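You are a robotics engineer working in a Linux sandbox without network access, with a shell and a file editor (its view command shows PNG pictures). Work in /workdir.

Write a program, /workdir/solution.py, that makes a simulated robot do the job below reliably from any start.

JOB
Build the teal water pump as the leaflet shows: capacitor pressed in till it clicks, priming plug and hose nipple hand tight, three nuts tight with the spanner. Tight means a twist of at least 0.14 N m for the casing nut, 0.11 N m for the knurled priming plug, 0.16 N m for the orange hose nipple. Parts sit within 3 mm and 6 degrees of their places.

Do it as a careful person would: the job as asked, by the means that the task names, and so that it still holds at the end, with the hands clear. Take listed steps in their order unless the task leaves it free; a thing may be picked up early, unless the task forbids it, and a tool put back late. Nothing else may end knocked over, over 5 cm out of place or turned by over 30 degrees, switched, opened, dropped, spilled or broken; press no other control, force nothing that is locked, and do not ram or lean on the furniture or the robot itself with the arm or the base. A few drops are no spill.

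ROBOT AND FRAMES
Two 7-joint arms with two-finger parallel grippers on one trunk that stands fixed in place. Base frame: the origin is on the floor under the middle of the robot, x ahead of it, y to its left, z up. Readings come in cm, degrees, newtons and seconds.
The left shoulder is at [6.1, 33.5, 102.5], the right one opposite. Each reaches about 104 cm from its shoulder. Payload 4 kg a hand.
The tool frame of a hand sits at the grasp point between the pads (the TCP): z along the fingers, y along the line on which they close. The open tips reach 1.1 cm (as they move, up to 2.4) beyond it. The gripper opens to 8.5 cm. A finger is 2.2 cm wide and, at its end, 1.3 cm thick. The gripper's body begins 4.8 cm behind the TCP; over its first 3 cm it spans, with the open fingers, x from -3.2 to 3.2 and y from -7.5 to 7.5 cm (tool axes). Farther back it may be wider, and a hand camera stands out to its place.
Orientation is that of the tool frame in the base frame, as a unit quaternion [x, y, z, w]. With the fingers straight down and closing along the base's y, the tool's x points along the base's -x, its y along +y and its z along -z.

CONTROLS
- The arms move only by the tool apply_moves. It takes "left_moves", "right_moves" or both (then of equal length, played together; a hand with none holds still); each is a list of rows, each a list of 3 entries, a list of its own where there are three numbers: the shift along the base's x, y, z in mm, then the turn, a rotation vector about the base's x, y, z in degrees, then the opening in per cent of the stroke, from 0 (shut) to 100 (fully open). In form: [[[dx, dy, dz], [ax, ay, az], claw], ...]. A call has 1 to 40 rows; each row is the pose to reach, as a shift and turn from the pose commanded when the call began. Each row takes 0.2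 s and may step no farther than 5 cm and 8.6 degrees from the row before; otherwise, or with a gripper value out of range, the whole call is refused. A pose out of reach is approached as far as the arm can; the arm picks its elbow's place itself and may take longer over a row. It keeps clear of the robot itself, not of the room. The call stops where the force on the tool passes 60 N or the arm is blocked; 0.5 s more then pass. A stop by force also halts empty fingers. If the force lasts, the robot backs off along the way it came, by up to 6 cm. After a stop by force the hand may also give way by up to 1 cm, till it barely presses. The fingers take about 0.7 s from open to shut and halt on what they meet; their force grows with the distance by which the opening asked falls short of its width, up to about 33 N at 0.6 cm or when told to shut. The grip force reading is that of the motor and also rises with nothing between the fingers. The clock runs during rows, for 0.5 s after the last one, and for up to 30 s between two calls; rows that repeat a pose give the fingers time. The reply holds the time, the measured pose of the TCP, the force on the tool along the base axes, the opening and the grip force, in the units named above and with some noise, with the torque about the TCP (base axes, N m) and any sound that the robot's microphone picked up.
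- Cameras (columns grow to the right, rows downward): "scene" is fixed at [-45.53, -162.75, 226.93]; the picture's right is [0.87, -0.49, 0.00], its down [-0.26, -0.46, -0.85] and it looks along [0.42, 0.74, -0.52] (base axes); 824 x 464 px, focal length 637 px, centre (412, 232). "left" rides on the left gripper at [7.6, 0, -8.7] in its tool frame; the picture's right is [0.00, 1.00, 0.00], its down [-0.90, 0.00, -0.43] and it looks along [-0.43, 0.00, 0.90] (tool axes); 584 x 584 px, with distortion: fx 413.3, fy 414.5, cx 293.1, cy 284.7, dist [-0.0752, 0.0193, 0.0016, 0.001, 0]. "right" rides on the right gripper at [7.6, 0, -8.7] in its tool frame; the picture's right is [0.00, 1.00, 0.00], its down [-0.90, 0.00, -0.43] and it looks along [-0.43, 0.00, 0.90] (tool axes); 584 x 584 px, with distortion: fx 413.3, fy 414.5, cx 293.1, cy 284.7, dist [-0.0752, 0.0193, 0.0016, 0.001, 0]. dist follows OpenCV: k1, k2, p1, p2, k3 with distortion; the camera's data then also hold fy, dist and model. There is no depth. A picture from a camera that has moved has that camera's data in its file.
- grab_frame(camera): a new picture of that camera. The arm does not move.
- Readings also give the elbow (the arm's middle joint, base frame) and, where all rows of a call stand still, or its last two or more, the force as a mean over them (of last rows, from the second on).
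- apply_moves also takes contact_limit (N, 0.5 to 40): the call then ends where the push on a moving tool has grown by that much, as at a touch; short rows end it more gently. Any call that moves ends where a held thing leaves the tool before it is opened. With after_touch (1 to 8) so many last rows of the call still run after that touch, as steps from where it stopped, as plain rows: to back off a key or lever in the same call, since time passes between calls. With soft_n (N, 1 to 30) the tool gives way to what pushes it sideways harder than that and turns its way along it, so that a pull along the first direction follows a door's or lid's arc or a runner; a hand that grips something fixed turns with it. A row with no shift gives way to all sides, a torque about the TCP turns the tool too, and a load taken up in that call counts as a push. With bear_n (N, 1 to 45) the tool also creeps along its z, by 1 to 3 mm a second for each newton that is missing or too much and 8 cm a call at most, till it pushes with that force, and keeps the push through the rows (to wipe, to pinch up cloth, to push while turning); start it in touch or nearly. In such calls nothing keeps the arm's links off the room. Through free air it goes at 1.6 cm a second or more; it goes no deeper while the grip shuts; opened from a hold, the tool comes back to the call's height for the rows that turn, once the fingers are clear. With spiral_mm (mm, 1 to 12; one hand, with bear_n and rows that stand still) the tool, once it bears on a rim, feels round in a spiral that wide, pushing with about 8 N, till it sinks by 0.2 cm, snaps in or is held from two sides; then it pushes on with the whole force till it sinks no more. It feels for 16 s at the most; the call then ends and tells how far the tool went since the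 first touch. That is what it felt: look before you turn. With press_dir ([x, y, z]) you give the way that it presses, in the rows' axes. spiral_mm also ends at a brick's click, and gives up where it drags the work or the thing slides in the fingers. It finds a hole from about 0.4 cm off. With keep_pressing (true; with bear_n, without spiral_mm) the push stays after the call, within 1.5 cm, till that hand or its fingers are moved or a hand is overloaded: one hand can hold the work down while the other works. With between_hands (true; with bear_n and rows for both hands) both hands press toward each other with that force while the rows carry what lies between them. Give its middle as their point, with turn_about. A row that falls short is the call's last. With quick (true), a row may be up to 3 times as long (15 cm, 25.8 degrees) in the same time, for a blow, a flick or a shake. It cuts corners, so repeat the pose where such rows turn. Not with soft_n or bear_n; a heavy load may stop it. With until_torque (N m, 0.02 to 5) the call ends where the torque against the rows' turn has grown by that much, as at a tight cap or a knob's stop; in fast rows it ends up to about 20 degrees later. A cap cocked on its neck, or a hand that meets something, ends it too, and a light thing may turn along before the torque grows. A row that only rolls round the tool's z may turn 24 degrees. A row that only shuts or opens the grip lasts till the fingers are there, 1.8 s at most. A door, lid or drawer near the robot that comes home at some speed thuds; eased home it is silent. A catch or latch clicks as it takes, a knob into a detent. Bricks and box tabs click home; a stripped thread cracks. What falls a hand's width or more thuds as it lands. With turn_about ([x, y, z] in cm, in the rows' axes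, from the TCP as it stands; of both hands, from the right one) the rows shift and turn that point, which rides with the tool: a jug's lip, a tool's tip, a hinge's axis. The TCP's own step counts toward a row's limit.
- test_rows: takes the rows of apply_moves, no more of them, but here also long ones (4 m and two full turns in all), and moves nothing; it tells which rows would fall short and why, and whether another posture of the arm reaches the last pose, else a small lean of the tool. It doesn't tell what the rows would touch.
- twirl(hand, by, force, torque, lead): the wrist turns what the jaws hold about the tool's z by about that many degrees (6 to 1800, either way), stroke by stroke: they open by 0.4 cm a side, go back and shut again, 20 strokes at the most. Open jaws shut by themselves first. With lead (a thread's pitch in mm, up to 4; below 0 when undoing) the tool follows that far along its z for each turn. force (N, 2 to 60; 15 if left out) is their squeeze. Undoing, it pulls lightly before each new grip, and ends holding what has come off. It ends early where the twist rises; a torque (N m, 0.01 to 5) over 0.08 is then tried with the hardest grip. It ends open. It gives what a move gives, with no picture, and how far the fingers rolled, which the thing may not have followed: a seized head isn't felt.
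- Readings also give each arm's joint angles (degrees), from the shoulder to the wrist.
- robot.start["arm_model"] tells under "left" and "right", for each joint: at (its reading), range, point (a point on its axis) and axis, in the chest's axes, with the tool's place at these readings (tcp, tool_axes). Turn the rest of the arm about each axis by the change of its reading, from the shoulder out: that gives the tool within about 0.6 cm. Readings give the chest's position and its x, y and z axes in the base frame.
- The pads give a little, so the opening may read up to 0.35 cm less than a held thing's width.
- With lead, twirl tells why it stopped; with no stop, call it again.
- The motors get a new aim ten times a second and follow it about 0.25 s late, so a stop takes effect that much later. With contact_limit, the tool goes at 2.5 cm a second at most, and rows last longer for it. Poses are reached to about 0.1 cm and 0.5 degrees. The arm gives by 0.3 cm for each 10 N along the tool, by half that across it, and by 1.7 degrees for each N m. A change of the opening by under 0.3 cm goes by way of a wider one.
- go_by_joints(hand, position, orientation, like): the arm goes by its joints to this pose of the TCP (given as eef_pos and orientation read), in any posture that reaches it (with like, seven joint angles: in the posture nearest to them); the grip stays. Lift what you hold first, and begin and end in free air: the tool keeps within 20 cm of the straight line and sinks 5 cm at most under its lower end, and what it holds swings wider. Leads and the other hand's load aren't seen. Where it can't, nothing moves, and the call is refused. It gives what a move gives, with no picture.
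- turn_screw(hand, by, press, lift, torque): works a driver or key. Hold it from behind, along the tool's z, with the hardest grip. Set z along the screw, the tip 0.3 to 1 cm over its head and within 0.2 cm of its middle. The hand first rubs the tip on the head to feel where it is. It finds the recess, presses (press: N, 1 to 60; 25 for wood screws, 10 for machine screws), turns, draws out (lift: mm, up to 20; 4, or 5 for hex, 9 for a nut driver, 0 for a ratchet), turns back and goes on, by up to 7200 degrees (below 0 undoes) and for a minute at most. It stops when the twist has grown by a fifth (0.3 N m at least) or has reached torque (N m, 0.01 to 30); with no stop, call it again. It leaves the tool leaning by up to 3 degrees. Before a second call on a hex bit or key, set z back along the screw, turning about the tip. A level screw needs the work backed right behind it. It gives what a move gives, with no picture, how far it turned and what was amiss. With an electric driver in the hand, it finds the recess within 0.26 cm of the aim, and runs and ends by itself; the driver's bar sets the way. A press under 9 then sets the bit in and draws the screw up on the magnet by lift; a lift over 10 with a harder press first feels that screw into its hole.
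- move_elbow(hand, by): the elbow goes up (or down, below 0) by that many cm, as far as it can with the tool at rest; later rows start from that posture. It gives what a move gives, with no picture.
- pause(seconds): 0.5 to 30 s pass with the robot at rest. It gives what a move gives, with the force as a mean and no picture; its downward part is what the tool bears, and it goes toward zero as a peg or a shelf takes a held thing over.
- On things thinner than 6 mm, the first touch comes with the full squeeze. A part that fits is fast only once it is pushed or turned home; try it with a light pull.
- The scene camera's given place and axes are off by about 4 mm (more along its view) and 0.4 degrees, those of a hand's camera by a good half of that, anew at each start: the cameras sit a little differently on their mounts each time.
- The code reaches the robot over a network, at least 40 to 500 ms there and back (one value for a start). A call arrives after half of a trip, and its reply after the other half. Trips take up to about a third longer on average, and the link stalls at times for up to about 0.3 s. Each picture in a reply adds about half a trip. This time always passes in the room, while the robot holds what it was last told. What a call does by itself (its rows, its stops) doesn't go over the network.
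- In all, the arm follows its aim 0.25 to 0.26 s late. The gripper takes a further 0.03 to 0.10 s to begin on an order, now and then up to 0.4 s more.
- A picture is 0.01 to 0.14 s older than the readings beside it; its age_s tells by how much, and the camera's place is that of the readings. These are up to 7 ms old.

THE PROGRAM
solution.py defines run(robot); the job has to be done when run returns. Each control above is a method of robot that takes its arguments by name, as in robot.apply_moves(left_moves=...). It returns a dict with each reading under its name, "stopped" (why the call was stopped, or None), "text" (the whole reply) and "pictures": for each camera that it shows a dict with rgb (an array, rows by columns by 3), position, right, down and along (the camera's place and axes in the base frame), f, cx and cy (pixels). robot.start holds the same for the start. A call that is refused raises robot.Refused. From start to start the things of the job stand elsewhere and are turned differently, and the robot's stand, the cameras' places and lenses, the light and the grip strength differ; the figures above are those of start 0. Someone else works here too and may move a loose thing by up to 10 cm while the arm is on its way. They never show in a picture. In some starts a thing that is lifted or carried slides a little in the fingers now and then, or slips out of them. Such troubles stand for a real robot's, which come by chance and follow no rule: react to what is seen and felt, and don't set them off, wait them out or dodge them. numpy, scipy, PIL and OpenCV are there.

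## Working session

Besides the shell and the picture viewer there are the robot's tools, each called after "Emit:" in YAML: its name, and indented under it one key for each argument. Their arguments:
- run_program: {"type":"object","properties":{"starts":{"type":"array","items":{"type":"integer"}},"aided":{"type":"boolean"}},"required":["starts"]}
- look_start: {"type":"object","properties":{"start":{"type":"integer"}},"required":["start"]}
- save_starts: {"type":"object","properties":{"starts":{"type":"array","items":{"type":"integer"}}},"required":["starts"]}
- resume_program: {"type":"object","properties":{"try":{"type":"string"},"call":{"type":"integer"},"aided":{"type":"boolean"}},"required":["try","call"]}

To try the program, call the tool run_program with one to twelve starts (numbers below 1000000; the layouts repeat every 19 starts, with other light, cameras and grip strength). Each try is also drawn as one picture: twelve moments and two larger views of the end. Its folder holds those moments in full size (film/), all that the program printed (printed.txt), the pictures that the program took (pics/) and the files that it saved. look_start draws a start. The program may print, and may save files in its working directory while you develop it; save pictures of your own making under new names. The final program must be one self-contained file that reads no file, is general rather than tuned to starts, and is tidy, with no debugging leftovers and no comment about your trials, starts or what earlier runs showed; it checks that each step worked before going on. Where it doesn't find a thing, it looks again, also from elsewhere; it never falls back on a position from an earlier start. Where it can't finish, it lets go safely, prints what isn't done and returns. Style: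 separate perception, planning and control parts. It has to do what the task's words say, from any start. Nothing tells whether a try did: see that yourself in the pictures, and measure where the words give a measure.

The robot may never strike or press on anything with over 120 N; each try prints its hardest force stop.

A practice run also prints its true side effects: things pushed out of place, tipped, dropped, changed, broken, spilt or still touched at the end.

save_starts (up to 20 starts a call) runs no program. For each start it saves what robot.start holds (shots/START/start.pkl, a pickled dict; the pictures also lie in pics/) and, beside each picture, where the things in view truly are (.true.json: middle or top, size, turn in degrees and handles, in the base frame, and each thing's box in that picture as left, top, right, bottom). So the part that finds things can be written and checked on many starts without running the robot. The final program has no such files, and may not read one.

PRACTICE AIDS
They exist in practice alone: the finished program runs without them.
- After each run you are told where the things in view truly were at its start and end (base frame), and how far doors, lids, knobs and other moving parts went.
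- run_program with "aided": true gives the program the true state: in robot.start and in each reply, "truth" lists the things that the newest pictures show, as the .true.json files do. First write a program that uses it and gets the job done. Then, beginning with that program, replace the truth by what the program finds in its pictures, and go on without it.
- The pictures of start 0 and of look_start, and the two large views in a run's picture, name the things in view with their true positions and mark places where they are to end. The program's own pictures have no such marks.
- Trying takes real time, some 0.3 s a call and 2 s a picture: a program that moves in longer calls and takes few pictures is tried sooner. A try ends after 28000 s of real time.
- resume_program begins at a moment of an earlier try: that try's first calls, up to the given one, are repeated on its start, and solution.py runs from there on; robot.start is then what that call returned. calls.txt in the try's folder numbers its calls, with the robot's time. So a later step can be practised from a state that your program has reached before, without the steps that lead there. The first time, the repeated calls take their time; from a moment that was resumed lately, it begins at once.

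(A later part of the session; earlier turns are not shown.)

Emit:
run_program:
  starts: [0,1,3,4,6,7,8,11,13,14]
  aided: true

```text
start 0: the program ran to its end; ended at 2294 s after 1177 calls; force stops 0; side effects: none; picture: runs/027_start0/film.png
truly, at the start (base frame, cm): teal pump housing middle [74.6, 29.9, 81.4], turned -90.0 degrees; pump rotor middle [80.2, 56.5, 82.3], turned -95.0 degrees; pump bearing middle [57.4, 43.0, 75.5], turned -96.0 degrees; end shield middle [74.0, 43.7, 75.3], turned -87.0 degrees; red gasket middle [58.3, 52.1, 76.1], turned -96.0 degrees; shaft seal middle [56.8, 37.0, 75.7], turned -96.0 degrees; brass impeller middle [56.1, 30.0, 75.7], turned -96.0 degrees; teal pump casing middle [80.5, 14.8, 77.1], turned -101.0 degrees; pump capacitor middle [68.5, 6.2, 78.7], turned -90.0 degrees; casing nut middle [60.9, 19.8, 75.5], turned -82.0 degrees; casing nut middle [61.5, 15.3, 75.5], turned -82.0 degrees; casing nut middle [62.1, 10.8, 75.5], turned -82.0 degrees; knurled priming plug middle [68.5, 19.9, 76.1], turned -90.0 degrees; orange hose nipple middle [68.5, 13.5, 77.2], turned -90.0 degrees; pump parts board middle [57.3, 42.2, 75.0], turned -96.0 degrees; spanner middle [55.3, 9.4, 75.8], turned -92.0 degrees
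truly, at the end (base frame, cm): teal pump housing middle [69.4, 37.8, 81.4], turned -157.0 degrees; pump rotor middle [70.0, 36.5, 83.7], turned -160.0 degrees; end shield middle [70.4, 35.6, 86.1], turned -157.0 degrees; brass impeller middle [70.0, 36.5, 89.5], turned -156.0 degrees; teal pump casing middle [69.7, 35.2, 89.7], turned -157.0 degrees; pump capacitor middle [67.0, 43.5, 81.3], turned -156.0 degrees; casing nut middle [64.5, 37.2, 87.9], turned -121.0 degrees; casing nut middle [72.2, 31.4, 87.9], turned 141.0 degrees; casing nut middle [73.4, 41.0, 87.9], turned -65.0 degrees; knurled priming plug middle [66.7, 32.0, 91.9], turned -88.0 degrees; orange hose nipple middle [70.0, 36.5, 94.2], turned -87.0 degrees; pump parts board middle [57.3, 42.2, 75.0], turned -96.0 degrees; nut holder middle [61.5, 15.3, 74.7], turned -82.0 degrees; spanner middle [55.4, 9.4, 75.8], turned -92.0 degrees; spanner rest middle [55.3, 9.4, 74.8], turned -92.0 degrees; fittings holder middle [68.5, 12.7, 74.9], turned -90.0 degrees
fitting the shaft seal: it was not where it had been
tightening the nuts: the ring doesn't go on
tightening the nuts: the pump is not to be found
The pump is built.
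rss 389 real 3323 calls 1177 t 2294.4 cpu 117

start 1: the program ran to its end; ended at 959 s after 414 calls; force stops 0; side effects: none; picture: runs/027_start1/film.png
truly, at the start (base frame, cm): teal pump housing middle [76.6, 29.7, 81.4], turned -90.0 degrees; pump rotor middle [72.4, 55.5, 82.3], turned -82.0 degrees; pump bearing middle [56.2, 42.8, 75.5], turned -87.0 degrees; end shield middle [71.0, 43.2, 75.3], turned -92.0 degrees; red gasket middle [55.8, 52.0, 76.1], turned -87.0 degrees; shaft seal middle [56.5, 36.8, 75.7], turned -87.0 degrees; brass impeller middle [56.8, 29.8, 75.7], turned -87.0 degrees; teal pump casing middle [83.2, 14.4, 77.1], turned -94.0 degrees; pump capacitor middle [71.5, 3.0, 78.7], turned -89.0 degrees; casing nut middle [62.6, 19.6, 75.5], turned -93.0 degrees; casing nut middle [62.4, 15.1, 75.5], turned -93.0 degrees; casing nut middle [62.1, 10.6, 75.5], turned -93.0 degrees; knurled priming plug middle [71.2, 16.7, 76.1], turned -89.0 degrees; orange hose nipple middle [71.3, 10.3, 77.2], turned -89.0 degrees; pump parts board middle [56.2, 42.0, 75.0], turned -87.0 degrees; left rim clip middle [56.8, -63.0, 74.8], turned to 110.0 degrees (shut 0.0, open 110.0)
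truly, at the end (base frame, cm): teal pump housing middle [69.8, 37.2, 81.4], turned -155.0 degrees; pump rotor middle [70.4, 35.9, 83.7], turned -148.0 degrees; end shield middle [70.8, 35.0, 86.1], turned -155.0 degrees; brass impeller middle [70.4, 35.9, 89.5], turned -154.0 degrees; teal pump casing middle [70.2, 34.7, 89.7], turned -155.0 degrees; pump capacitor middle [67.2, 42.8, 81.3], turned -153.0 degrees; casing nut middle [62.6, 19.6, 75.5], turned -93.0 degrees; casing nut middle [72.8, 30.8, 88.6], turned -152.0 degrees; casing nut middle [62.1, 10.6, 75.5], turned -93.0 degrees; knurled priming plug middle [71.2, 16.7, 76.1], turned -89.0 degrees; orange hose nipple middle [71.3, 10.3, 77.2], turned -89.0 degrees; pump parts board middle [56.2, 42.0, 75.0], turned -87.0 degrees; nut holder middle [62.4, 15.1, 74.7], turned -93.0 degrees; spanner middle [53.1, 8.3, 75.8], turned -80.0 degrees; spanner rest middle [53.1, 8.3, 74.8], turned -80.0 degrees; fittings holder middle [71.3, 9.5, 74.9], turned -89.0 degrees
truly, parts that move: left rim clip turns from 0 (shut) to 110 (open) degrees: 110 at the start, 110 to 110 on the way, 110 at the end
running down nut 1: it slipped out of the fingers
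running down nut 1: the fingers met something beside the nut
running down nut 1: the fingers met something beside the nut
running down nut 1: the fingers met something beside the nut
running down nut 1: the fingers met something beside the nut
running down nut 1: the fingers met something beside the nut
running down nut 1: the fingers met something beside the nut
Not done: running down nut 1; running down nut 2; running down nut 3; tightening the nuts; putting the spanner back; screwing in the priming plug; screwing in the hose nipple
rss 390 real 912 calls 414 t 958.8 cpu 70

start 3: the program ran to its end; ended at 497 s after 265 calls; force stops 0; side effects: none; picture: runs/027_start3/film.png
truly, at the start (base frame, cm): teal pump housing middle [77.5, 31.2, 81.4], turned -91.0 degrees; pump rotor middle [73.8, 56.0, 82.3], turned -83.0 degrees; pump bearing middle [57.4, 41.5, 75.5], turned -93.0 degrees; end shield middle [71.8, 44.7, 75.3], turned -90.0 degrees; red gasket middle [57.9, 50.7, 76.1], turned -93.0 degrees; shaft seal middle [57.1, 35.5, 75.7], turned -93.0 degrees; brass impeller middle [56.7, 28.6, 75.7], turned -93.0 degrees; teal pump casing middle [81.0, 8.3, 77.1], turned -77.0 degrees; pump capacitor middle [69.0, 2.6, 78.7], turned -86.0 degrees; casing nut middle [60.8, 13.8, 75.5], turned -90.0 degrees; casing nut middle [60.8, 9.3, 75.5], turned -90.0 degrees; casing nut middle [60.8, 4.8, 75.5], turned -90.0 degrees; knurled priming plug middle [68.1, 16.2, 76.1], turned -86.0 degrees; orange hose nipple middle [68.5, 9.8, 77.2], turned -86.0 degrees; pump parts board middle [57.4, 40.7, 75.0], turned -93.0 degrees; spanner middle [52.4, 12.4, 75.8], turned -95.0 degrees
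truly, at the end (base frame, cm): teal pump housing middle [72.3, 30.4, 81.4], turned -90.0 degrees; pump rotor middle [73.8, 56.0, 82.3], turned -83.0 degrees; pump bearing middle [57.4, 41.5, 75.5], turned -93.0 degrees; end shield middle [71.8, 44.7, 75.3], turned -90.0 degrees; red gasket middle [57.9, 50.7, 76.1], turned -93.0 degrees; brass impeller middle [56.7, 28.6, 75.7], turned -93.0 degrees; teal pump casing middle [81.0, 8.3, 77.1], turned -77.0 degrees; pump capacitor middle [66.2, 30.4, 81.3], turned -86.0 degrees; knurled priming plug middle [68.1, 16.2, 76.1], turned -86.0 degrees; orange hose nipple middle [68.5, 9.8, 77.2], turned -86.0 degrees; pump parts board middle [57.4, 40.7, 75.0], turned -93.0 degrees; spanner middle [52.4, 12.4, 75.8], turned -95.0 degrees; spanner rest middle [52.4, 12.4, 74.8], turned -95.0 degrees; nut holder middle [60.8, 9.3, 74.7], turned -90.0 degrees; fittings holder middle [68.6, 9.0, 74.9], turned -86.0 degrees; black test lead middle [62.4, -29.2, 74.2]
fitting the capacitor: it is not seen in its place
fitting the capacitor: the capacitor is not to be found
fitting the capacitor: the capacitor is not to be found
fitting the capacitor: the capacitor is not to be found
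fitting the capacitor: the capacitor is not to be found
fitting the capacitor: the capacitor is not to be found
fitting the capacitor: the capacitor is not to be found
Not done: fitting the capacitor; fitting the rotor; fitting the bearing; fitting the end shield; fitting the gasket; fitting the shaft seal; fitting the impeller; fitting the casing; running down nut 1; running down nut 2; running down nut 3; tightening the nuts; putting the spanner back; screwing in the priming plug; screwing in the hose nipple
rss 229 real 542 calls 265 t 497.1 cpu 73

start 4: the program ran to its end; ended at 478 s after 248 calls; force stops 0; side effects: none; picture: runs/027_start4/film.png
truly, at the start (base frame, cm): teal pump housing middle [81.0, 30.3, 81.4], turned -84.0 degrees; pump rotor middle [70.9, 56.6, 82.3], turned -71.0 degrees; pump bearing middle [58.6, 40.6, 75.5], turned -88.0 degrees; end shield middle [71.8, 44.7, 75.3], turned -90.0 degrees; red gasket middle [58.4, 49.8, 76.1], turned -88.0 degrees; shaft seal middle [58.8, 34.6, 75.7], turned -88.0 degrees; brass impeller middle [59.0, 27.6, 75.7], turned -88.0 degrees; teal pump casing middle [80.7, 7.4, 77.1], turned -77.0 degrees; pump capacitor middle [67.2, 7.0, 78.7], turned -93.0 degrees; casing nut middle [61.5, 17.2, 75.5], turned -90.0 degrees; knurled priming plug middle [67.8, 20.7, 76.1], turned -93.0 degrees; orange hose nipple middle [67.5, 14.3, 77.2], turned -93.0 degrees; pump parts board middle [58.6, 39.8, 75.0], turned -88.0 degrees; left rim clip middle [56.8, -63.0, 74.8], turned to 110.0 degrees (shut 0.0, open 110.0); rotor rest middle [70.9, 56.6, 75.3], turned -71.0 degrees; front guard middle [62.0, -72.0, 76.8], turned -90.0 degrees
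truly, at the end (base frame, cm): teal pump housing middle [72.5, 30.3, 81.4], turned -90.0 degrees; pump rotor middle [70.9, 56.6, 82.3], turned -71.0 degrees; pump bearing middle [58.6, 40.6, 75.5], turned -88.0 degrees; end shield middle [71.8, 44.7, 75.3], turned -90.0 degrees; red gasket middle [58.4, 49.8, 76.1], turned -88.0 degrees; shaft seal middle [58.8, 34.6, 75.7], turned -88.0 degrees; brass impeller middle [59.0, 27.6, 75.7], turned -88.0 degrees; teal pump casing middle [80.7, 7.4, 77.1], turned -77.0 degrees; pump capacitor middle [67.4, 33.1, 75.5], turned -27.0 degrees; casing nut middle [61.5, 12.7, 75.5], turned -90.0 degrees; orange hose nipple middle [67.5, 14.3, 77.2], turned -93.0 degrees; pump parts board middle [58.6, 39.8, 75.0], turned -88.0 degrees; nut holder middle [61.5, 12.7, 74.7], turned -90.0 degrees; spanner middle [55.4, 8.9, 75.8], turned -95.0 degrees; spanner rest middle [55.4, 8.9, 74.8], turned -95.0 degrees; fittings holder middle [67.5, 13.5, 74.9], turned -93.0 degrees
truly, parts that move: left rim clip turns from 0 (shut) to 110 (open) degrees: 110 at the start, 110 to 110 on the way, 110 at the end
fitting the capacitor: it slipped out of the fingers
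fitting the capacitor: the capacitor is not to be found
fitting the capacitor: the capacitor is not to be found
fitting the capacitor: the capacitor is not to be found
fitting the capacitor: the capacitor is not to be found
fitting the capacitor: the capacitor is not to be found
fitting the capacitor: the capacitor is not to be found
Not done: fitting the capacitor; fitting the rotor; fitting the bearing; fitting the end shield; fitting the gasket; fitting the shaft seal; fitting the impeller; fitting the casing; running down nut 1; running down nut 2; running down nut 3; tightening the nuts; putting the spanner back; screwing in the priming plug; screwing in the hose nipple
rss 233 real 507 calls 248 t 477.8 cpu 70

start 6: the program ran to its end; ended at 1217 s after 595 calls; force stops 0; side effects: none; picture: runs/027_start6/film.png
truly, at the start (base frame, cm): teal pump housing middle [74.5, 31.2, 81.4], turned -88.0 degrees; pump rotor middle [83.6, 49.0, 82.3], turned -63.0 degrees; pump bearing middle [57.4, 44.7, 75.5], turned -89.0 degrees; end shield middle [71.8, 44.7, 75.3], turned -90.0 degrees; red gasket middle [57.1, 53.9, 76.1], turned -89.0 degrees; shaft seal middle [57.5, 38.7, 75.7], turned -89.0 degrees; brass impeller middle [57.7, 31.7, 75.7], turned -89.0 degrees; teal pump casing middle [80.7, 9.4, 77.1], turned -87.0 degrees; pump capacitor middle [68.9, 2.3, 78.7], turned -93.0 degrees; casing nut middle [62.4, 23.0, 75.5], turned -95.0 degrees; casing nut middle [62.0, 18.5, 75.5], turned -95.0 degrees; casing nut middle [61.6, 14.0, 75.5], turned -95.0 degrees; knurled priming plug middle [69.7, 15.9, 76.1], turned -93.0 degrees; orange hose nipple middle [69.3, 9.5, 77.2], turned -93.0 degrees; pump parts board middle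 [57.4, 43.9, 75.0], turned -89.0 degrees; left rim clip middle [56.8, -63.0, 74.8], turned to 110.0 degrees (shut 0.0, open 110.0)
truly, at the end (base frame, cm): teal pump housing middle [69.7, 36.8, 81.4], turned -155.0 degrees; end shield middle [70.7, 34.7, 86.1], turned -155.0 degrees; brass impeller middle [70.3, 35.5, 89.5], turned -155.0 degrees; teal pump casing middle [70.1, 34.2, 89.7], turned -155.0 degrees; pump capacitor middle [67.1, 42.4, 81.3], turned -159.0 degrees; casing nut middle [62.4, 23.0, 75.5], turned -95.0 degrees; casing nut middle [72.7, 30.4, 87.9], turned 105.0 degrees; knurled priming plug middle [69.7, 15.9, 76.1], turned -93.0 degrees; orange hose nipple middle [69.3, 9.5, 77.2], turned -93.0 degrees; spanner middle [53.7, 17.2, 75.8], turned -92.0 degrees; spanner rest middle [53.7, 17.2, 74.8], turned -92.0 degrees; nut holder middle [62.0, 18.5, 74.7], turned -95.0 degrees; pump parts board middle [57.4, 43.9, 75.0], turned -89.0 degrees; fittings holder middle [69.3, 8.7, 74.9], turned -93.0 degrees; black test lead middle [62.4, -29.2, 74.2]; red test lead middle [62.4, -21.2, 74.2]
truly, parts that move: left rim clip turns from 0 (shut) to 110 (open) degrees: 110 at the start, 110 to 110 on the way, 110 at the end
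running down nut 2: it slipped out of the fingers
running down nut 2: the arm met something on its way
running down nut 2: the nut is not to be found
running down nut 2: the nut is not to be found
running down nut 2: the nut is not to be found
running down nut 2: the nut is not to be found
running down nut 2: the nut is not to be found
Not done: running down nut 2; running down nut 3; tightening the nuts; putting the spanner back; screwing in the priming plug; screwing in the hose nipple
rss 385 real 1256 calls 595 t 1217.2 cpu 108

start 7: the program ran to its end; ended at 2247 s after 931 calls; force stops 0; side effects: none; picture: runs/027_start7/film.png
truly, at the start (base frame, cm): teal pump housing middle [75.1, 30.7, 81.4], turned -94.0 degrees; pump rotor middle [84.8, 55.2, 82.3], turned -70.0 degrees; pump bearing middle [56.3, 43.4, 75.5], turned -88.0 degrees; end shield middle [70.5, 45.4, 75.3], turned -87.0 degrees; red gasket middle [56.0, 52.6, 76.1], turned -88.0 degrees; shaft seal middle [56.4, 37.4, 75.7], turned -88.0 degrees; brass impeller middle [56.6, 30.4, 75.7], turned -88.0 degrees; teal pump casing middle [81.2, 14.6, 77.1], turned -107.0 degrees; pump capacitor middle [69.4, 5.3, 78.7], turned -81.0 degrees; casing nut middle [60.7, 17.1, 75.5], turned -86.0 degrees; casing nut middle [61.1, 12.6, 75.5], turned -86.0 degrees; casing nut middle [61.4, 8.1, 75.5], turned -86.0 degrees; knurled priming plug middle [67.2, 18.8, 76.1], turned -81.0 degrees; orange hose nipple middle [68.3, 12.5, 77.2], turned -81.0 degrees; spanner middle [54.1, 11.3, 75.8], turned -81.0 degrees; spanner rest middle [54.1, 11.3, 74.8], turned -81.0 degrees
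truly, at the end (base frame, cm): teal pump housing middle [69.5, 36.9, 81.4], turned -157.0 degrees; pump rotor middle [70.1, 35.5, 83.7], turned -150.0 degrees; end shield middle [70.5, 34.7, 86.1], turned -157.0 degrees; brass impeller middle [70.1, 35.6, 89.5], turned -157.0 degrees; teal pump casing middle [69.9, 34.3, 89.7], turned -158.0 degrees; pump capacitor middle [67.2, 42.5, 81.3], turned -148.0 degrees; casing nut middle [72.3, 30.4, 87.9], turned 157.0 degrees; casing nut middle [64.6, 36.2, 87.9], turned -123.0 degrees; knurled priming plug middle [66.0, 31.4, 92.7], turned -137.0 degrees; orange hose nipple middle [68.2, 12.5, 77.2], turned -81.0 degrees; pump parts board middle [56.3, 42.6, 75.0], turned -88.0 degrees; spanner middle [54.0, 11.2, 75.8], turned -81.0 degrees; spanner rest middle [53.8, 11.3, 74.8], turned -78.0 degrees; nut holder middle [61.1, 12.6, 74.7], turned -86.0 degrees; fittings holder middle [68.4, 11.7, 74.9], turned -81.0 degrees; black test lead middle [62.4, -29.2, 74.2]
screwing in the priming plug: it doesn't get tight
screwing in the priming plug: it doesn't get tight
screwing in the priming plug: the hand met something on its way
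screwing in the priming plug: the hand met something on its way
screwing in the priming plug: the hand met something on its way
screwing in the priming plug: the hand met something on its way
screwing in the priming plug: the hand met something on its way
Not done: screwing in the priming plug; screwing in the hose nipple
rss 388 real 2815 calls 931 t 2247.2 cpu 113

start 8: the program ran to its end; ended at 2281 s after 984 calls; force stops 0; side effects: none; picture: runs/027_start8/film.png
truly, at the start (base frame, cm): teal pump housing middle [76.1, 30.5, 81.4], turned -95.0 degrees; pump rotor middle [85.3, 50.4, 82.3], turned -107.0 degrees; pump bearing middle [55.5, 40.8, 75.5], turned -94.0 degrees; end shield middle [71.3, 48.5, 75.3], turned -113.0 degrees; red gasket middle [56.2, 49.9, 76.1], turned -94.0 degrees; shaft seal middle [55.1, 34.8, 75.7], turned -94.0 degrees; brass impeller middle [54.6, 27.8, 75.7], turned -94.0 degrees; teal pump casing middle [80.7, 10.1, 77.1], turned -82.0 degrees; pump capacitor middle [69.7, 4.1, 78.7], turned -83.0 degrees; casing nut middle [62.0, 18.8, 75.5], turned -91.0 degrees; casing nut middle [61.9, 14.3, 75.5], turned -91.0 degrees; casing nut middle [61.9, 9.8, 75.5], turned -91.0 degrees; knurled priming plug middle [68.1, 17.7, 76.1], turned -83.0 degrees; orange hose nipple middle [68.9, 11.4, 77.2], turned -83.0 degrees; pump parts board middle [55.5, 40.0, 75.0], turned -94.0 degrees; spanner middle [56.3, 4.7, 75.8], turned -92.0 degrees
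truly, at the end (base frame, cm): teal pump housing middle [69.9, 37.1, 81.4], turned -153.0 degrees; pump rotor middle [70.5, 35.8, 83.7], turned -159.0 degrees; end shield middle [71.0, 34.9, 86.1], turned -154.0 degrees; brass impeller middle [70.5, 35.8, 89.5], turned -152.0 degrees; teal pump casing middle [70.4, 34.5, 89.6], turned -153.0 degrees; pump capacitor middle [67.1, 42.6, 81.3], turned -146.0 degrees; casing nut middle [64.9, 36.1, 87.9], turned 163.0 degrees; casing nut middle [73.0, 30.8, 87.9], turned 96.0 degrees; casing nut middle [73.6, 40.5, 87.9], turned -134.0 degrees; knurled priming plug middle [67.5, 31.1, 91.9], turned -84.0 degrees; orange hose nipple middle [70.6, 35.8, 94.2], turned -81.0 degrees; pump parts board middle [55.5, 39.9, 75.0], turned -94.0 degrees; nut holder middle [61.9, 14.3, 74.7], turned -91.0 degrees; spanner middle [56.2, 4.7, 75.8], turned -93.0 degrees; fittings holder middle [68.9, 10.5, 74.9], turned -83.0 degrees; spanner rest middle [56.3, 4.7, 74.8], turned -92.0 degrees
The pump is built.
rss 389 real 2760 calls 984 t 2280.8 cpu 100

start 11: the program ran to its end; ended at 2134 s after 1007 calls; force stops 0; side effects: none; picture: runs/027_start11/film.png
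truly, at the start (base frame, cm): teal pump housing middle [75.7, 29.9, 81.4], turned -88.0 degrees; pump rotor middle [85.0, 55.0, 82.3], turned -98.0 degrees; pump bearing middle [58.0, 46.8, 75.5], turned -90.0 degrees; end shield middle [73.0, 44.1, 75.3], turned -93.0 degrees; red gasket middle [58.0, 56.0, 76.1], turned -90.0 degrees; shaft seal middle [58.0, 40.8, 75.7], turned -90.0 degrees; brass impeller middle [58.0, 33.8, 75.7], turned -90.0 degrees; teal pump casing middle [81.6, 14.4, 77.1], turned -99.0 degrees; pump capacitor middle [68.9, 4.3, 78.7], turned -87.0 degrees; casing nut middle [61.9, 14.1, 75.5], turned -91.0 degrees; casing nut middle [61.8, 9.6, 75.5], turned -91.0 degrees; casing nut middle [61.7, 5.1, 75.5], turned -91.0 degrees; knurled priming plug middle [68.2, 18.0, 76.1], turned -87.0 degrees; orange hose nipple middle [68.5, 11.6, 77.2], turned -87.0 degrees; red test lead middle [62.4, -5.2, 74.2]; pump parts board middle [58.0, 46.0, 75.0], turned -90.0 degrees
truly, at the end (base frame, cm): teal pump housing middle [69.8, 37.1, 81.4], turned -155.0 degrees; pump rotor middle [70.4, 35.8, 83.7], turned -159.0 degrees; brass impeller middle [70.4, 35.8, 89.5], turned -154.0 degrees; teal pump casing middle [70.2, 34.5, 89.7], turned -155.0 degrees; pump capacitor middle [67.1, 42.7, 81.3], turned -148.0 degrees; casing nut middle [72.8, 30.7, 87.9], turned 155.0 degrees; casing nut middle [73.6, 40.4, 87.9], turned -78.0 degrees; casing nut middle [64.8, 36.3, 87.9], turned -123.0 degrees; knurled priming plug middle [67.2, 31.2, 91.9], turned -86.0 degrees; orange hose nipple middle [70.4, 35.8, 94.2], turned -78.0 degrees; spanner middle [54.5, 20.4, 75.8], turned -92.0 degrees; spanner rest middle [54.6, 20.4, 74.8], turned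 -91.0 degrees; pump parts board middle [58.0, 46.0, 75.0], turned -90.0 degrees; nut holder middle [61.8, 9.6, 74.7], turned -91.0 degrees; fittings holder middle [68.5, 10.8, 74.9], turned -87.0 degrees; black test lead middle [62.4, -29.2, 74.2]
fitting the end shield: it slipped out of the fingers
tightening the nuts: the pump is not to be found
tightening the nuts: the pump is not to be found
The pump is built.
rss 389 real 2815 calls 1007 t 2133.9 cpu 108

start 13: the program ran to its end; ended at 581 s after 264 calls; force stops 0; side effects: none; picture: runs/027_start13/film.png
truly, at the start (base frame, cm): teal pump housing middle [75.6, 30.5, 81.4], turned -88.0 degrees; pump rotor middle [83.2, 49.0, 82.3], turned -80.0 degrees; pump bearing middle [58.7, 41.2, 75.5], turned -91.0 degrees; end shield middle [71.8, 44.7, 75.3], turned -90.0 degrees; red gasket middle [58.8, 50.4, 76.1], turned -91.0 degrees; shaft seal middle [58.6, 35.2, 75.7], turned -91.0 degrees; brass impeller middle [58.5, 28.2, 75.7], turned -91.0 degrees; teal pump casing middle [82.1, 15.0, 77.1], turned -83.0 degrees; pump capacitor middle [71.4, 6.1, 78.7], turned -78.0 degrees; casing nut middle [61.0, 14.2, 75.5], turned -88.0 degrees; casing nut middle [61.2, 9.7, 75.5], turned -88.0 degrees; casing nut middle [61.3, 5.2, 75.5], turned -88.0 degrees; knurled priming plug middle [68.7, 19.5, 76.1], turned -78.0 degrees; orange hose nipple middle [70.0, 13.3, 77.2], turned -78.0 degrees; pump parts board middle [58.7, 40.4, 75.0], turned -91.0 degrees; spanner middle [55.0, 5.6, 75.8], turned -96.0 degrees
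truly, at the end (base frame, cm): teal pump housing middle [72.4, 30.3, 81.4], turned -90.0 degrees; pump rotor middle [83.2, 49.0, 82.3], turned -80.0 degrees; pump bearing middle [58.7, 41.2, 75.5], turned -91.0 degrees; end shield middle [71.8, 44.7, 75.3], turned -90.0 degrees; red gasket middle [58.8, 50.4, 76.1], turned -91.0 degrees; shaft seal middle [58.6, 35.2, 75.7], turned -91.0 degrees; brass impeller middle [58.5, 28.2, 75.7], turned -91.0 degrees; teal pump casing middle [82.1, 15.0, 77.1], turned -83.0 degrees; pump capacitor middle [66.3, 30.3, 81.3], turned -78.0 degrees; knurled priming plug middle [68.7, 19.5, 76.1], turned -78.0 degrees; orange hose nipple middle [70.0, 13.3, 77.2], turned -78.0 degrees; pump parts board middle [58.7, 40.4, 75.0], turned -91.0 degrees; nut holder middle [61.2, 9.7, 74.7], turned -88.0 degrees; spanner middle [55.0, 5.6, 75.8], turned -96.0 degrees; spanner rest middle [55.0, 5.6, 74.8], turned -96.0 degrees; fittings holder middle [70.1, 12.5, 74.9], turned -78.0 degrees
fitting the capacitor: it is not seen in its place
fitting the capacitor: the capacitor is not to be found
fitting the capacitor: the capacitor is not to be found
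fitting the capacitor: the capacitor is not to be found
fitting the capacitor: the capacitor is not to be found
fitting the capacitor: the capacitor is not to be found
fitting the capacitor: the capacitor is not to be found
Not done: fitting the capacitor; fitting the rotor; fitting the bearing; fitting the end shield; fitting the gasket; fitting the shaft seal; fitting the impeller; fitting the casing; running down nut 1; running down nut 2; running down nut 3; tightening the nuts; putting the spanner back; screwing in the priming plug; screwing in the hose nipple
rss 232 real 571 calls 264 t 580.4 cpu 73

start 14: the program ran to its end; ended at 2462 s after 1192 calls; force stops 0; side effects: none; picture: runs/027_start14/film.png
truly, at the start (base frame, cm): teal pump housing middle [74.2, 30.6, 81.4], turned -93.0 degrees; pump rotor middle [81.2, 56.4, 82.3], turned -81.0 degrees; pump bearing middle [54.8, 40.5, 75.5], turned -90.0 degrees; end shield middle [77.1, 44.7, 75.3], turned -88.0 degrees; red gasket middle [54.7, 49.7, 76.1], turned -90.0 degrees; shaft seal middle [54.8, 34.5, 75.7], turned -90.0 degrees; brass impeller middle [54.9, 27.5, 75.7], turned -90.0 degrees; teal pump casing middle [80.3, 8.5, 77.1], turned -68.0 degrees; pump capacitor middle [67.7, 5.6, 78.7], turned -94.0 degrees; casing nut middle [60.8, 17.9, 75.5], turned -99.0 degrees; casing nut middle [60.1, 13.4, 75.5], turned -99.0 degrees; casing nut middle [59.4, 9.0, 75.5], turned -99.0 degrees; knurled priming plug middle [68.6, 19.3, 76.1], turned -94.0 degrees; orange hose nipple middle [68.2, 12.9, 77.2], turned -94.0 degrees; spanner middle [54.3, 9.6, 75.8], turned -87.0 degrees; pump parts board middle [54.8, 39.7, 75.0], turned -90.0 degrees
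truly, at the end (base frame, cm): teal pump housing middle [69.6, 37.4, 81.4], turned -159.0 degrees; pump rotor middle [70.1, 36.1, 83.7], turned -153.0 degrees; brass impeller middle [70.1, 36.1, 89.5], turned -157.0 degrees; teal pump casing middle [69.8, 34.8, 89.7], turned -159.0 degrees; pump capacitor middle [67.3, 43.2, 81.3], turned -163.0 degrees; casing nut middle [64.6, 36.9, 87.9], turned -120.0 degrees; casing nut middle [72.1, 30.9, 87.9], turned 126.0 degrees; casing nut middle [73.6, 40.4, 87.9], turned -38.0 degrees; knurled priming plug middle [66.6, 31.7, 91.9], turned -102.0 degrees; orange hose nipple middle [70.2, 36.0, 94.2], turned 111.0 degrees; pump parts board middle [54.8, 39.7, 75.0], turned -90.0 degrees; nut holder middle [60.1, 13.4, 74.7], turned -99.0 degrees; spanner middle [54.3, 9.6, 75.8], turned -88.0 degrees; spanner rest middle [54.3, 9.6, 74.8], turned -87.0 degrees; fittings holder middle [68.1, 12.1, 74.9], turned -94.0 degrees; black test lead middle [62.4, -29.2, 74.2]
tightening the nuts: the ring doesn't go on
screwing in the priming plug: it slipped out of the fingers
The pump is built.
rss 385 real 3519 calls 1192 t 2461.8 cpu 114
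```

```bash
cd /workdir; ls; ls dev dev/src; wc -l dev/src/*; ls runs | tail -20
```

```text
__pycache__
dev
pics
runs
shots
solution.py
start0
dev:
base0.py
build.sh
cal0.py
e.py
ed.py
hooks.py
kin.py
lg.sh
m0.npy
meas.py
mock.py
mont.py
pt.py
sh.py
src
src_v1
src_v2
x_old.py

dev/src:
10_head.py
20_parts.py
30_percept.py
40_plan.py
50_arm.py
60_job.py
  122 dev/src/10_head.py
  159 dev/src/20_parts.py
  331 dev/src/30_percept.py
  273 dev/src/40_plan.py
  142 dev/src/50_arm.py
  625 dev/src/60_job.py
 1652 total
025_start10
025_start11
025_start12
025_start13
025_start2
025_start5
025_start6
025_start8
025_start9
026_start0
027_start0
027_start1
027_start11
027_start13
027_start14
027_start3
027_start4
027_start6
027_start7
027_start8
```

```bash
cd /workdir; cat dev/src/10_head* dev/src/20_parts*
```

```text
"""Builds the teal water pump of the leaflet with the left arm.

Lengths are in cm and angles in degrees.  A pose is a 4 x 4 matrix in the base frame.
"""
import copy
import itertools
from dataclasses import dataclass, field, replace

import cv2
import numpy as np
from scipy.ndimage import maximum_filter
from scipy.optimize import least_squares
from scipy.spatial.transform import Rotation

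UP = np.array([0.0, 0.0, 1.0])


class Failed(Exception):
    """A step of the job did not work."""


class Dropped(Failed):
    """The held thing has left the fingers."""


# ======================================================================================
# Geometry
# ======================================================================================

def unit(v):
    return np.asarray(v, float) / np.linalg.norm(v, axis=-1, keepdims=True)


def wrap(angle, period=360.0):
    return (angle + period / 2) % period - period / 2


def polar(radius, angle, z=0.0):
    return np.array([radius * np.cos(np.radians(angle)), radius * np.sin(np.radians(angle)), z])


def bearing_of(v):
    return float(np.degrees(np.arctan2(v[1], v[0])))


def turn(axis, angle):
    return Rotation.from_rotvec(unit(axis) * angle, degrees=True).as_matrix()


def frame(position=(0, 0, 0), rotation=None):
    pose = np.eye(4)
    pose[:3, 3] = position
    if rotation is not None:
        pose[:3, :3] = rotation
    return pose


def upright(position, yaw=0.0):
    return frame(position, turn(UP, yaw))


def inverse(pose):
    return frame(-pose[:3, :3].T @ pose[:3, 3], pose[:3, :3].T)


def place(pose, points):
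    return np.asarray(points, float) @ pose[:3, :3].T + pose[:3, 3]


def shifted(pose, shift):
    return frame(pose[:3, 3] + shift, pose[:3, :3])


def raised(pose, height):
    return shifted(pose, UP * height)


def turned(pose, angle, centre, axis=UP):
    rotation = turn(axis, angle)
    return frame(centre + rotation @ (pose[:3, 3] - centre), rotation @ pose[:3, :3])


def yaw_of(pose):
    return bearing_of(pose[:3, 0])


def lean_of(pose):
    return float(np.degrees(np.arccos(np.clip(pose[2, 2], -1, 1))))


def turn_between(start, end):
    return Rotation.from_matrix(end[:3, :3] @ start[:3, :3].T).as_rotvec(degrees=True)


def gap(a, b):
    """Level distance between two poses."""
    return float(np.linalg.norm(a[:2, 3] - b[:2, 3]))


def hand_axes(yaw, tilt=0.0):
    """Fingers down, leaning by tilt toward yaw, the camera on the side they lean to."""
    return turn(UP, yaw) @ turn([0, 1, 0], -tilt) @ np.diag([1.0, -1.0, -1.0])


def tip_reach(width):
    """How far the finger tips stand beyond the tool point at an opening."""
    return float(np.sqrt(5.75 ** 2 - (width / 2 - 0.55) ** 2) - 3.3)


def finger_boxes(width):
    """Boxes in the tool's frame that hold the fingers and their links, as ranges of x, y and z."""
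    half, tip = width / 2, tip_reach(width)
    boxes = np.array([[(-1.15, 1.15), (half - 0.05, half + 1.4), (tip - 4.0, tip + 0.05)],
                      [(-1.5, 1.5), (half + 0.4, half + 2.6), (tip - 5.6, tip - 3.2)],
                      [(-2.0, 2.0), (1.6, half + 2.6), (-6.3, tip - 5.2)]])
    return np.vstack([boxes, boxes * [[1], [-1], [1]]])


def box_points(box, count=2):
    return np.array(list(itertools.product(*(np.linspace(*span, count) for span in box))))


# ======================================================================================
# The parts: each in its own frame, z up from its foot
# ======================================================================================

STUD_CIRCLE = 5.6
STUD_ANGLES = (0.0, 120.0, -120.0)
STUD_TOP = 14.88
SHAFT_TOP = 16.4
CUP = np.array([-7.63, 0.0, 6.55])
PLUG_PORT = polar(5.6, -60.0, 4.97)
NIPPLE_PORT = np.array([0.0, 0.0, 6.15])


@dataclass
class Outline:
    """Edges of a part as points with their directions; rods add view-dependent sides."""
    points: np.ndarray = field(default_factory=lambda: np.zeros((0, 3)))
    tangents: np.ndarray = field(default_factory=lambda: np.zeros((0, 3)))
    rods: tuple = ()

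    def __add__(self, other):
        return Outline(np.vstack([self.points, other.points]),
                       np.vstack([self.tangents, other.tangents]), self.rods + other.rods)

    def moved(self, pose):
        rods = tuple((place(pose, a), place(pose, b), r) for a, b, r in self.rods)
        return Outline(place(pose, self.points), self.tangents @ pose[:3, :3].T, rods)

    def seen_from(self, eye):
        points, tangents = [self.points], [self.tangents]
        for a, b, radius in self.rods:
            if abs(unit(b - a) @ unit(eye - a)) > 0.98:
                continue
            side = radius * unit(np.cross(b - a, eye - a))
            for sign in (-1, 1):
                line = path([a + sign * side, b + sign * side])
                points.append(line.points)
                tangents.append(line.tangents)
        return np.vstack(points), np.vstack(tangents)


def ring(radius, z, centre=(0, 0, 0), arc=(0.0, 360.0)):
    count = max(4, int((18 + 9 * radius) * (arc[1] - arc[0]) / 360))
    angles = arc[0] + (np.arange(count) + 0.5) / count * (arc[1] - arc[0])
    return Outline(np.array([polar(radius, a, z) + [centre[0], centre[1], 0] for a in angles]),
                   np.array([polar(1, a + 90) for a in angles]))


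def path(corners, step=0.25):
    outline = Outline()
    for a, b in zip(np.array(corners[:-1], float), np.array(corners[1:], float)):
        count = max(3, int(np.linalg.norm(b - a) / step))
        along = (np.arange(count)[:, None] + 0.5) / count
        outline += Outline(a + along * (b - a), np.tile(unit(b - a), (count, 1)))
    return outline


def rod(radius, low, high, centre=(0, 0, 0)):
    return Outline(rods=((np.array([centre[0], centre[1], low]),
                          np.array([centre[0], centre[1], high]), radius),))


def hexagon(across_flats, z):
    """A hexagon with a corner on the x axis."""
    return path([polar(across_flats / np.sqrt(3), 60 * k, z) for k in range(7)], 0.15)


def threefold(outline):
    return sum((outline.moved(upright((0, 0, 0), a)) for a in STUD_ANGLES), Outline())


def ear(z):
    centre = (STUD_CIRCLE, 0, 0)
    return ring(0.467, z, centre) + ring(0.98, z, centre, (-80, 80))


def flatted(radius, flat, z):
    """A circle with a flat that faces -y."""
    half = np.degrees(np.arccos(flat / radius))
    return (ring(radius, z, arc=(half - 90, 270 - half))
            + path([polar(radius, -90 - half, z), polar(radius, half - 90, z)], 0.08))


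def vanes():
    """The hollow sides of the impeller's six vanes."""
    curve = path([polar(r, 6.3 + 57 * np.log(r / 2), 0.98) for r in np.linspace(1.3, 2.75, 4)])
    return sum((curve.moved(upright((0, 0, 0), a)) for a in range(0, 360, 60)), Outline())


@dataclass(eq=False)
class Part:
    name: str
    outline: Outline
    circles: tuple          # (radius, z) of the edges round its axis that give it away
    radius: float
    height: float
    rest: float             # how high its foot stands over the bench when laid out
    period: float = 0.0     # the turn after which it looks the same; 0 for a round part
    colour: str = "grey"
    spots: tuple = ()       # (radius, z) of the faces that show that colour
    skirt: Outline = field(default_factory=Outline)     # edges that show only while it is held
    sure: float = 0.43      # the score of its outline that proves a find


def crowned(part, height, below=Outline()):
    """The pump as it looks from above with a part uppermost."""
    return Part("pump", STUDS + below + part.outline.moved(frame(UP * height)),
                tuple((r, z + height) for r, z in part.circles), HOUSING.radius, STUD_TOP, 0.0, 120,
                part.colour, tuple((r, z + height) for r, z in part.spots))


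STUDS = threefold(ring(0.3, STUD_TOP, (STUD_CIRCLE, 0, 0)) + rod(0.4, 13.6, 14.7, (STUD_CIRCLE, 0, 0)))
CUP_RIM = ring(1.55, 6.5, CUP) + ring(1.83, 6.57, CUP)
HOUSING_RIM = (ring(4.34, 11.08) + ring(4.67, 11.12)
               + threefold(ring(0.92, 11.13, (STUD_CIRCLE, 0, 0), (-120, 120))))
SHIELD_RIM = threefold(ear(1.59) + ring(4.7, 1.6, arc=(18, 102))) + ring(3.5, 2.05)
STUD_END = ring(0.3, 0.0)
SHAFT_END = flatted(0.555, 0.42, 13.4)
SPANNER_RING = ring(1.02, 0.8) + ring(0.73, 0.8)
SPANNER_SHANK = sum((path([(1.4, s * 0.66, 0.55), (4.0, s * 0.55, 0.55), (10.5, s * 0.62, 0.55),
                           (13.4, s * 0.82, 0.55)], 0.4) for s in (-1, 1)), Outline())

HOUSING = Part("housing", HOUSING_RIM + ring(2.24, 9.6) + CUP_RIM + STUDS,
               ((4.34, 11.08), (4.67, 11.12), (2.24, 9.6)), 5.6, STUD_TOP, 0.0, 360)
CAPACITOR = Part("capacitor", ring(1.48, 5.7) + rod(1.5, 2.8, 5.5), ((1.48, 5.7),), 1.5, 5.8, 1.8,
                 0, "white", ((1.2, 5.7),), ring(1.5, 0.05, arc=(-50, 50)) + ring(1.5, 0.05, arc=(-45, 45)))
ROTOR = Part("rotor", ring(1.37, 6.85) + ring(2.08, 6.8) + ring(0.77, 8.2) + ring(0.58, 8.2) + ring(0.555, 13.4)
             + rod(0.6, 8.4, 11.3) + rod(2.2, 2.0, 6.4), ((1.37, 6.85), (2.08, 6.8), (0.555, 13.4)),
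             2.2, 13.4, 1.6, 0, "grey", ((1.7, 6.85),), sure=0.35)
BEARING = Part("bearing", ring(0.6, 0.93) + ring(0.86, 0.93) + ring(1.36, 0.9) + ring(1.57, 0.9),
               ((0.6, 0.93), (0.86, 0.93), (1.36, 0.9), (1.57, 0.9)), 1.6, 1.0, 1.0, 0,
               "grey", ((1.1, 0.9),))
SHIELD = Part("end shield", ring(0.72, 2.63) + ring(2.04, 2.6) + ring(3.12, 2.06) + SHIELD_RIM,
              ((0.72, 2.63), (2.04, 2.6), (3.12, 2.06), (4.7, 1.6)), 4.7, 2.6, 0.0, 120,
              "grey", ((1.4, 2.6), (4.1, 1.6)))
GASKET = Part("gasket", ring(3.66, 0.2) + ring(4.49, 0.2), ((3.66, 0.2), (4.49, 0.2)), 4.5, 0.2,
              2.0, 0, "red", ((4.07, 0.2),))
SEAL = Part("shaft seal", ring(0.615, 1.39) + ring(1.2, 1.4), ((0.615, 1.39), (1.2, 1.4)), 1.2, 1.4,
            1.0, 0, "black", ((0.9, 1.4),))
IMPELLER = Part("impeller", ring(0.7, 1.5) + ring(1.06, 1.45) + ring(2.88, 0.18) + vanes(),
                ((0.7, 1.5), (1.06, 1.45), (2.88, 0.18)), 2.9, 1.5, 1.0, 60, "brass", ((2.0, 0.4),))
CASING = Part("casing", ring(1.04, 6.12) + ring(1.76, 6.1) + ring(3.7, 4.38) + ring(4.1, 3.81)
              + threefold(ear(1.0)) + ring(0.525, 4.95, PLUG_PORT) + ring(0.92, 4.93, PLUG_PORT),
              ((1.04, 6.12), (1.76, 6.1), (4.1, 3.81)), 4.6, 6.2, 0.0, 360, "teal", ((2.8, 4.4),))
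NUT = Part("nut", ring(0.4, 0.64) + hexagon(1.3, 0.58), ((0.4, 0.64), (0.68, 0.58)), 0.75, 0.65, 1.2,
           60, "grey", ((0.53, 0.64),))
PLUG = Part("priming plug", ring(1.0, 2.18) + rod(1.1, 1.0, 2.0), ((1.04, 2.18),), 1.1, 2.2, 1.0, 0,
            "brass", ((0.3, 2.2), (0.7, 2.2)))
NIPPLE = Part("hose nipple", ring(0.575, 4.71) + ring(0.82, 4.71) + ring(1.6, 2.28),
              ((0.575, 4.71), (0.82, 4.71), (1.6, 2.28)), 1.65, 4.7, 0.9, 0, "red", ((1.3, 2.3),))
SPANNER = Part("spanner", SPANNER_RING + SPANNER_SHANK
               + ring(1.46, 0.6, (15.05, -0.1, 0), (80, 150)) + ring(1.46, 0.6, (15.05, -0.1, 0), (215, 300)),
               ((1.02, 0.8), (0.73, 0.8)), 1.05, 0.9, 1.3, 360, "grey", ((0.88, 0.8),))

SHIELDED = crowned(SHIELD, 10.8)
GASKETED = crowned(GASKET, 12.4, SHIELD_RIM.moved(frame(UP * 10.8)))
CLOSED = crowned(CASING, 12.58)
```

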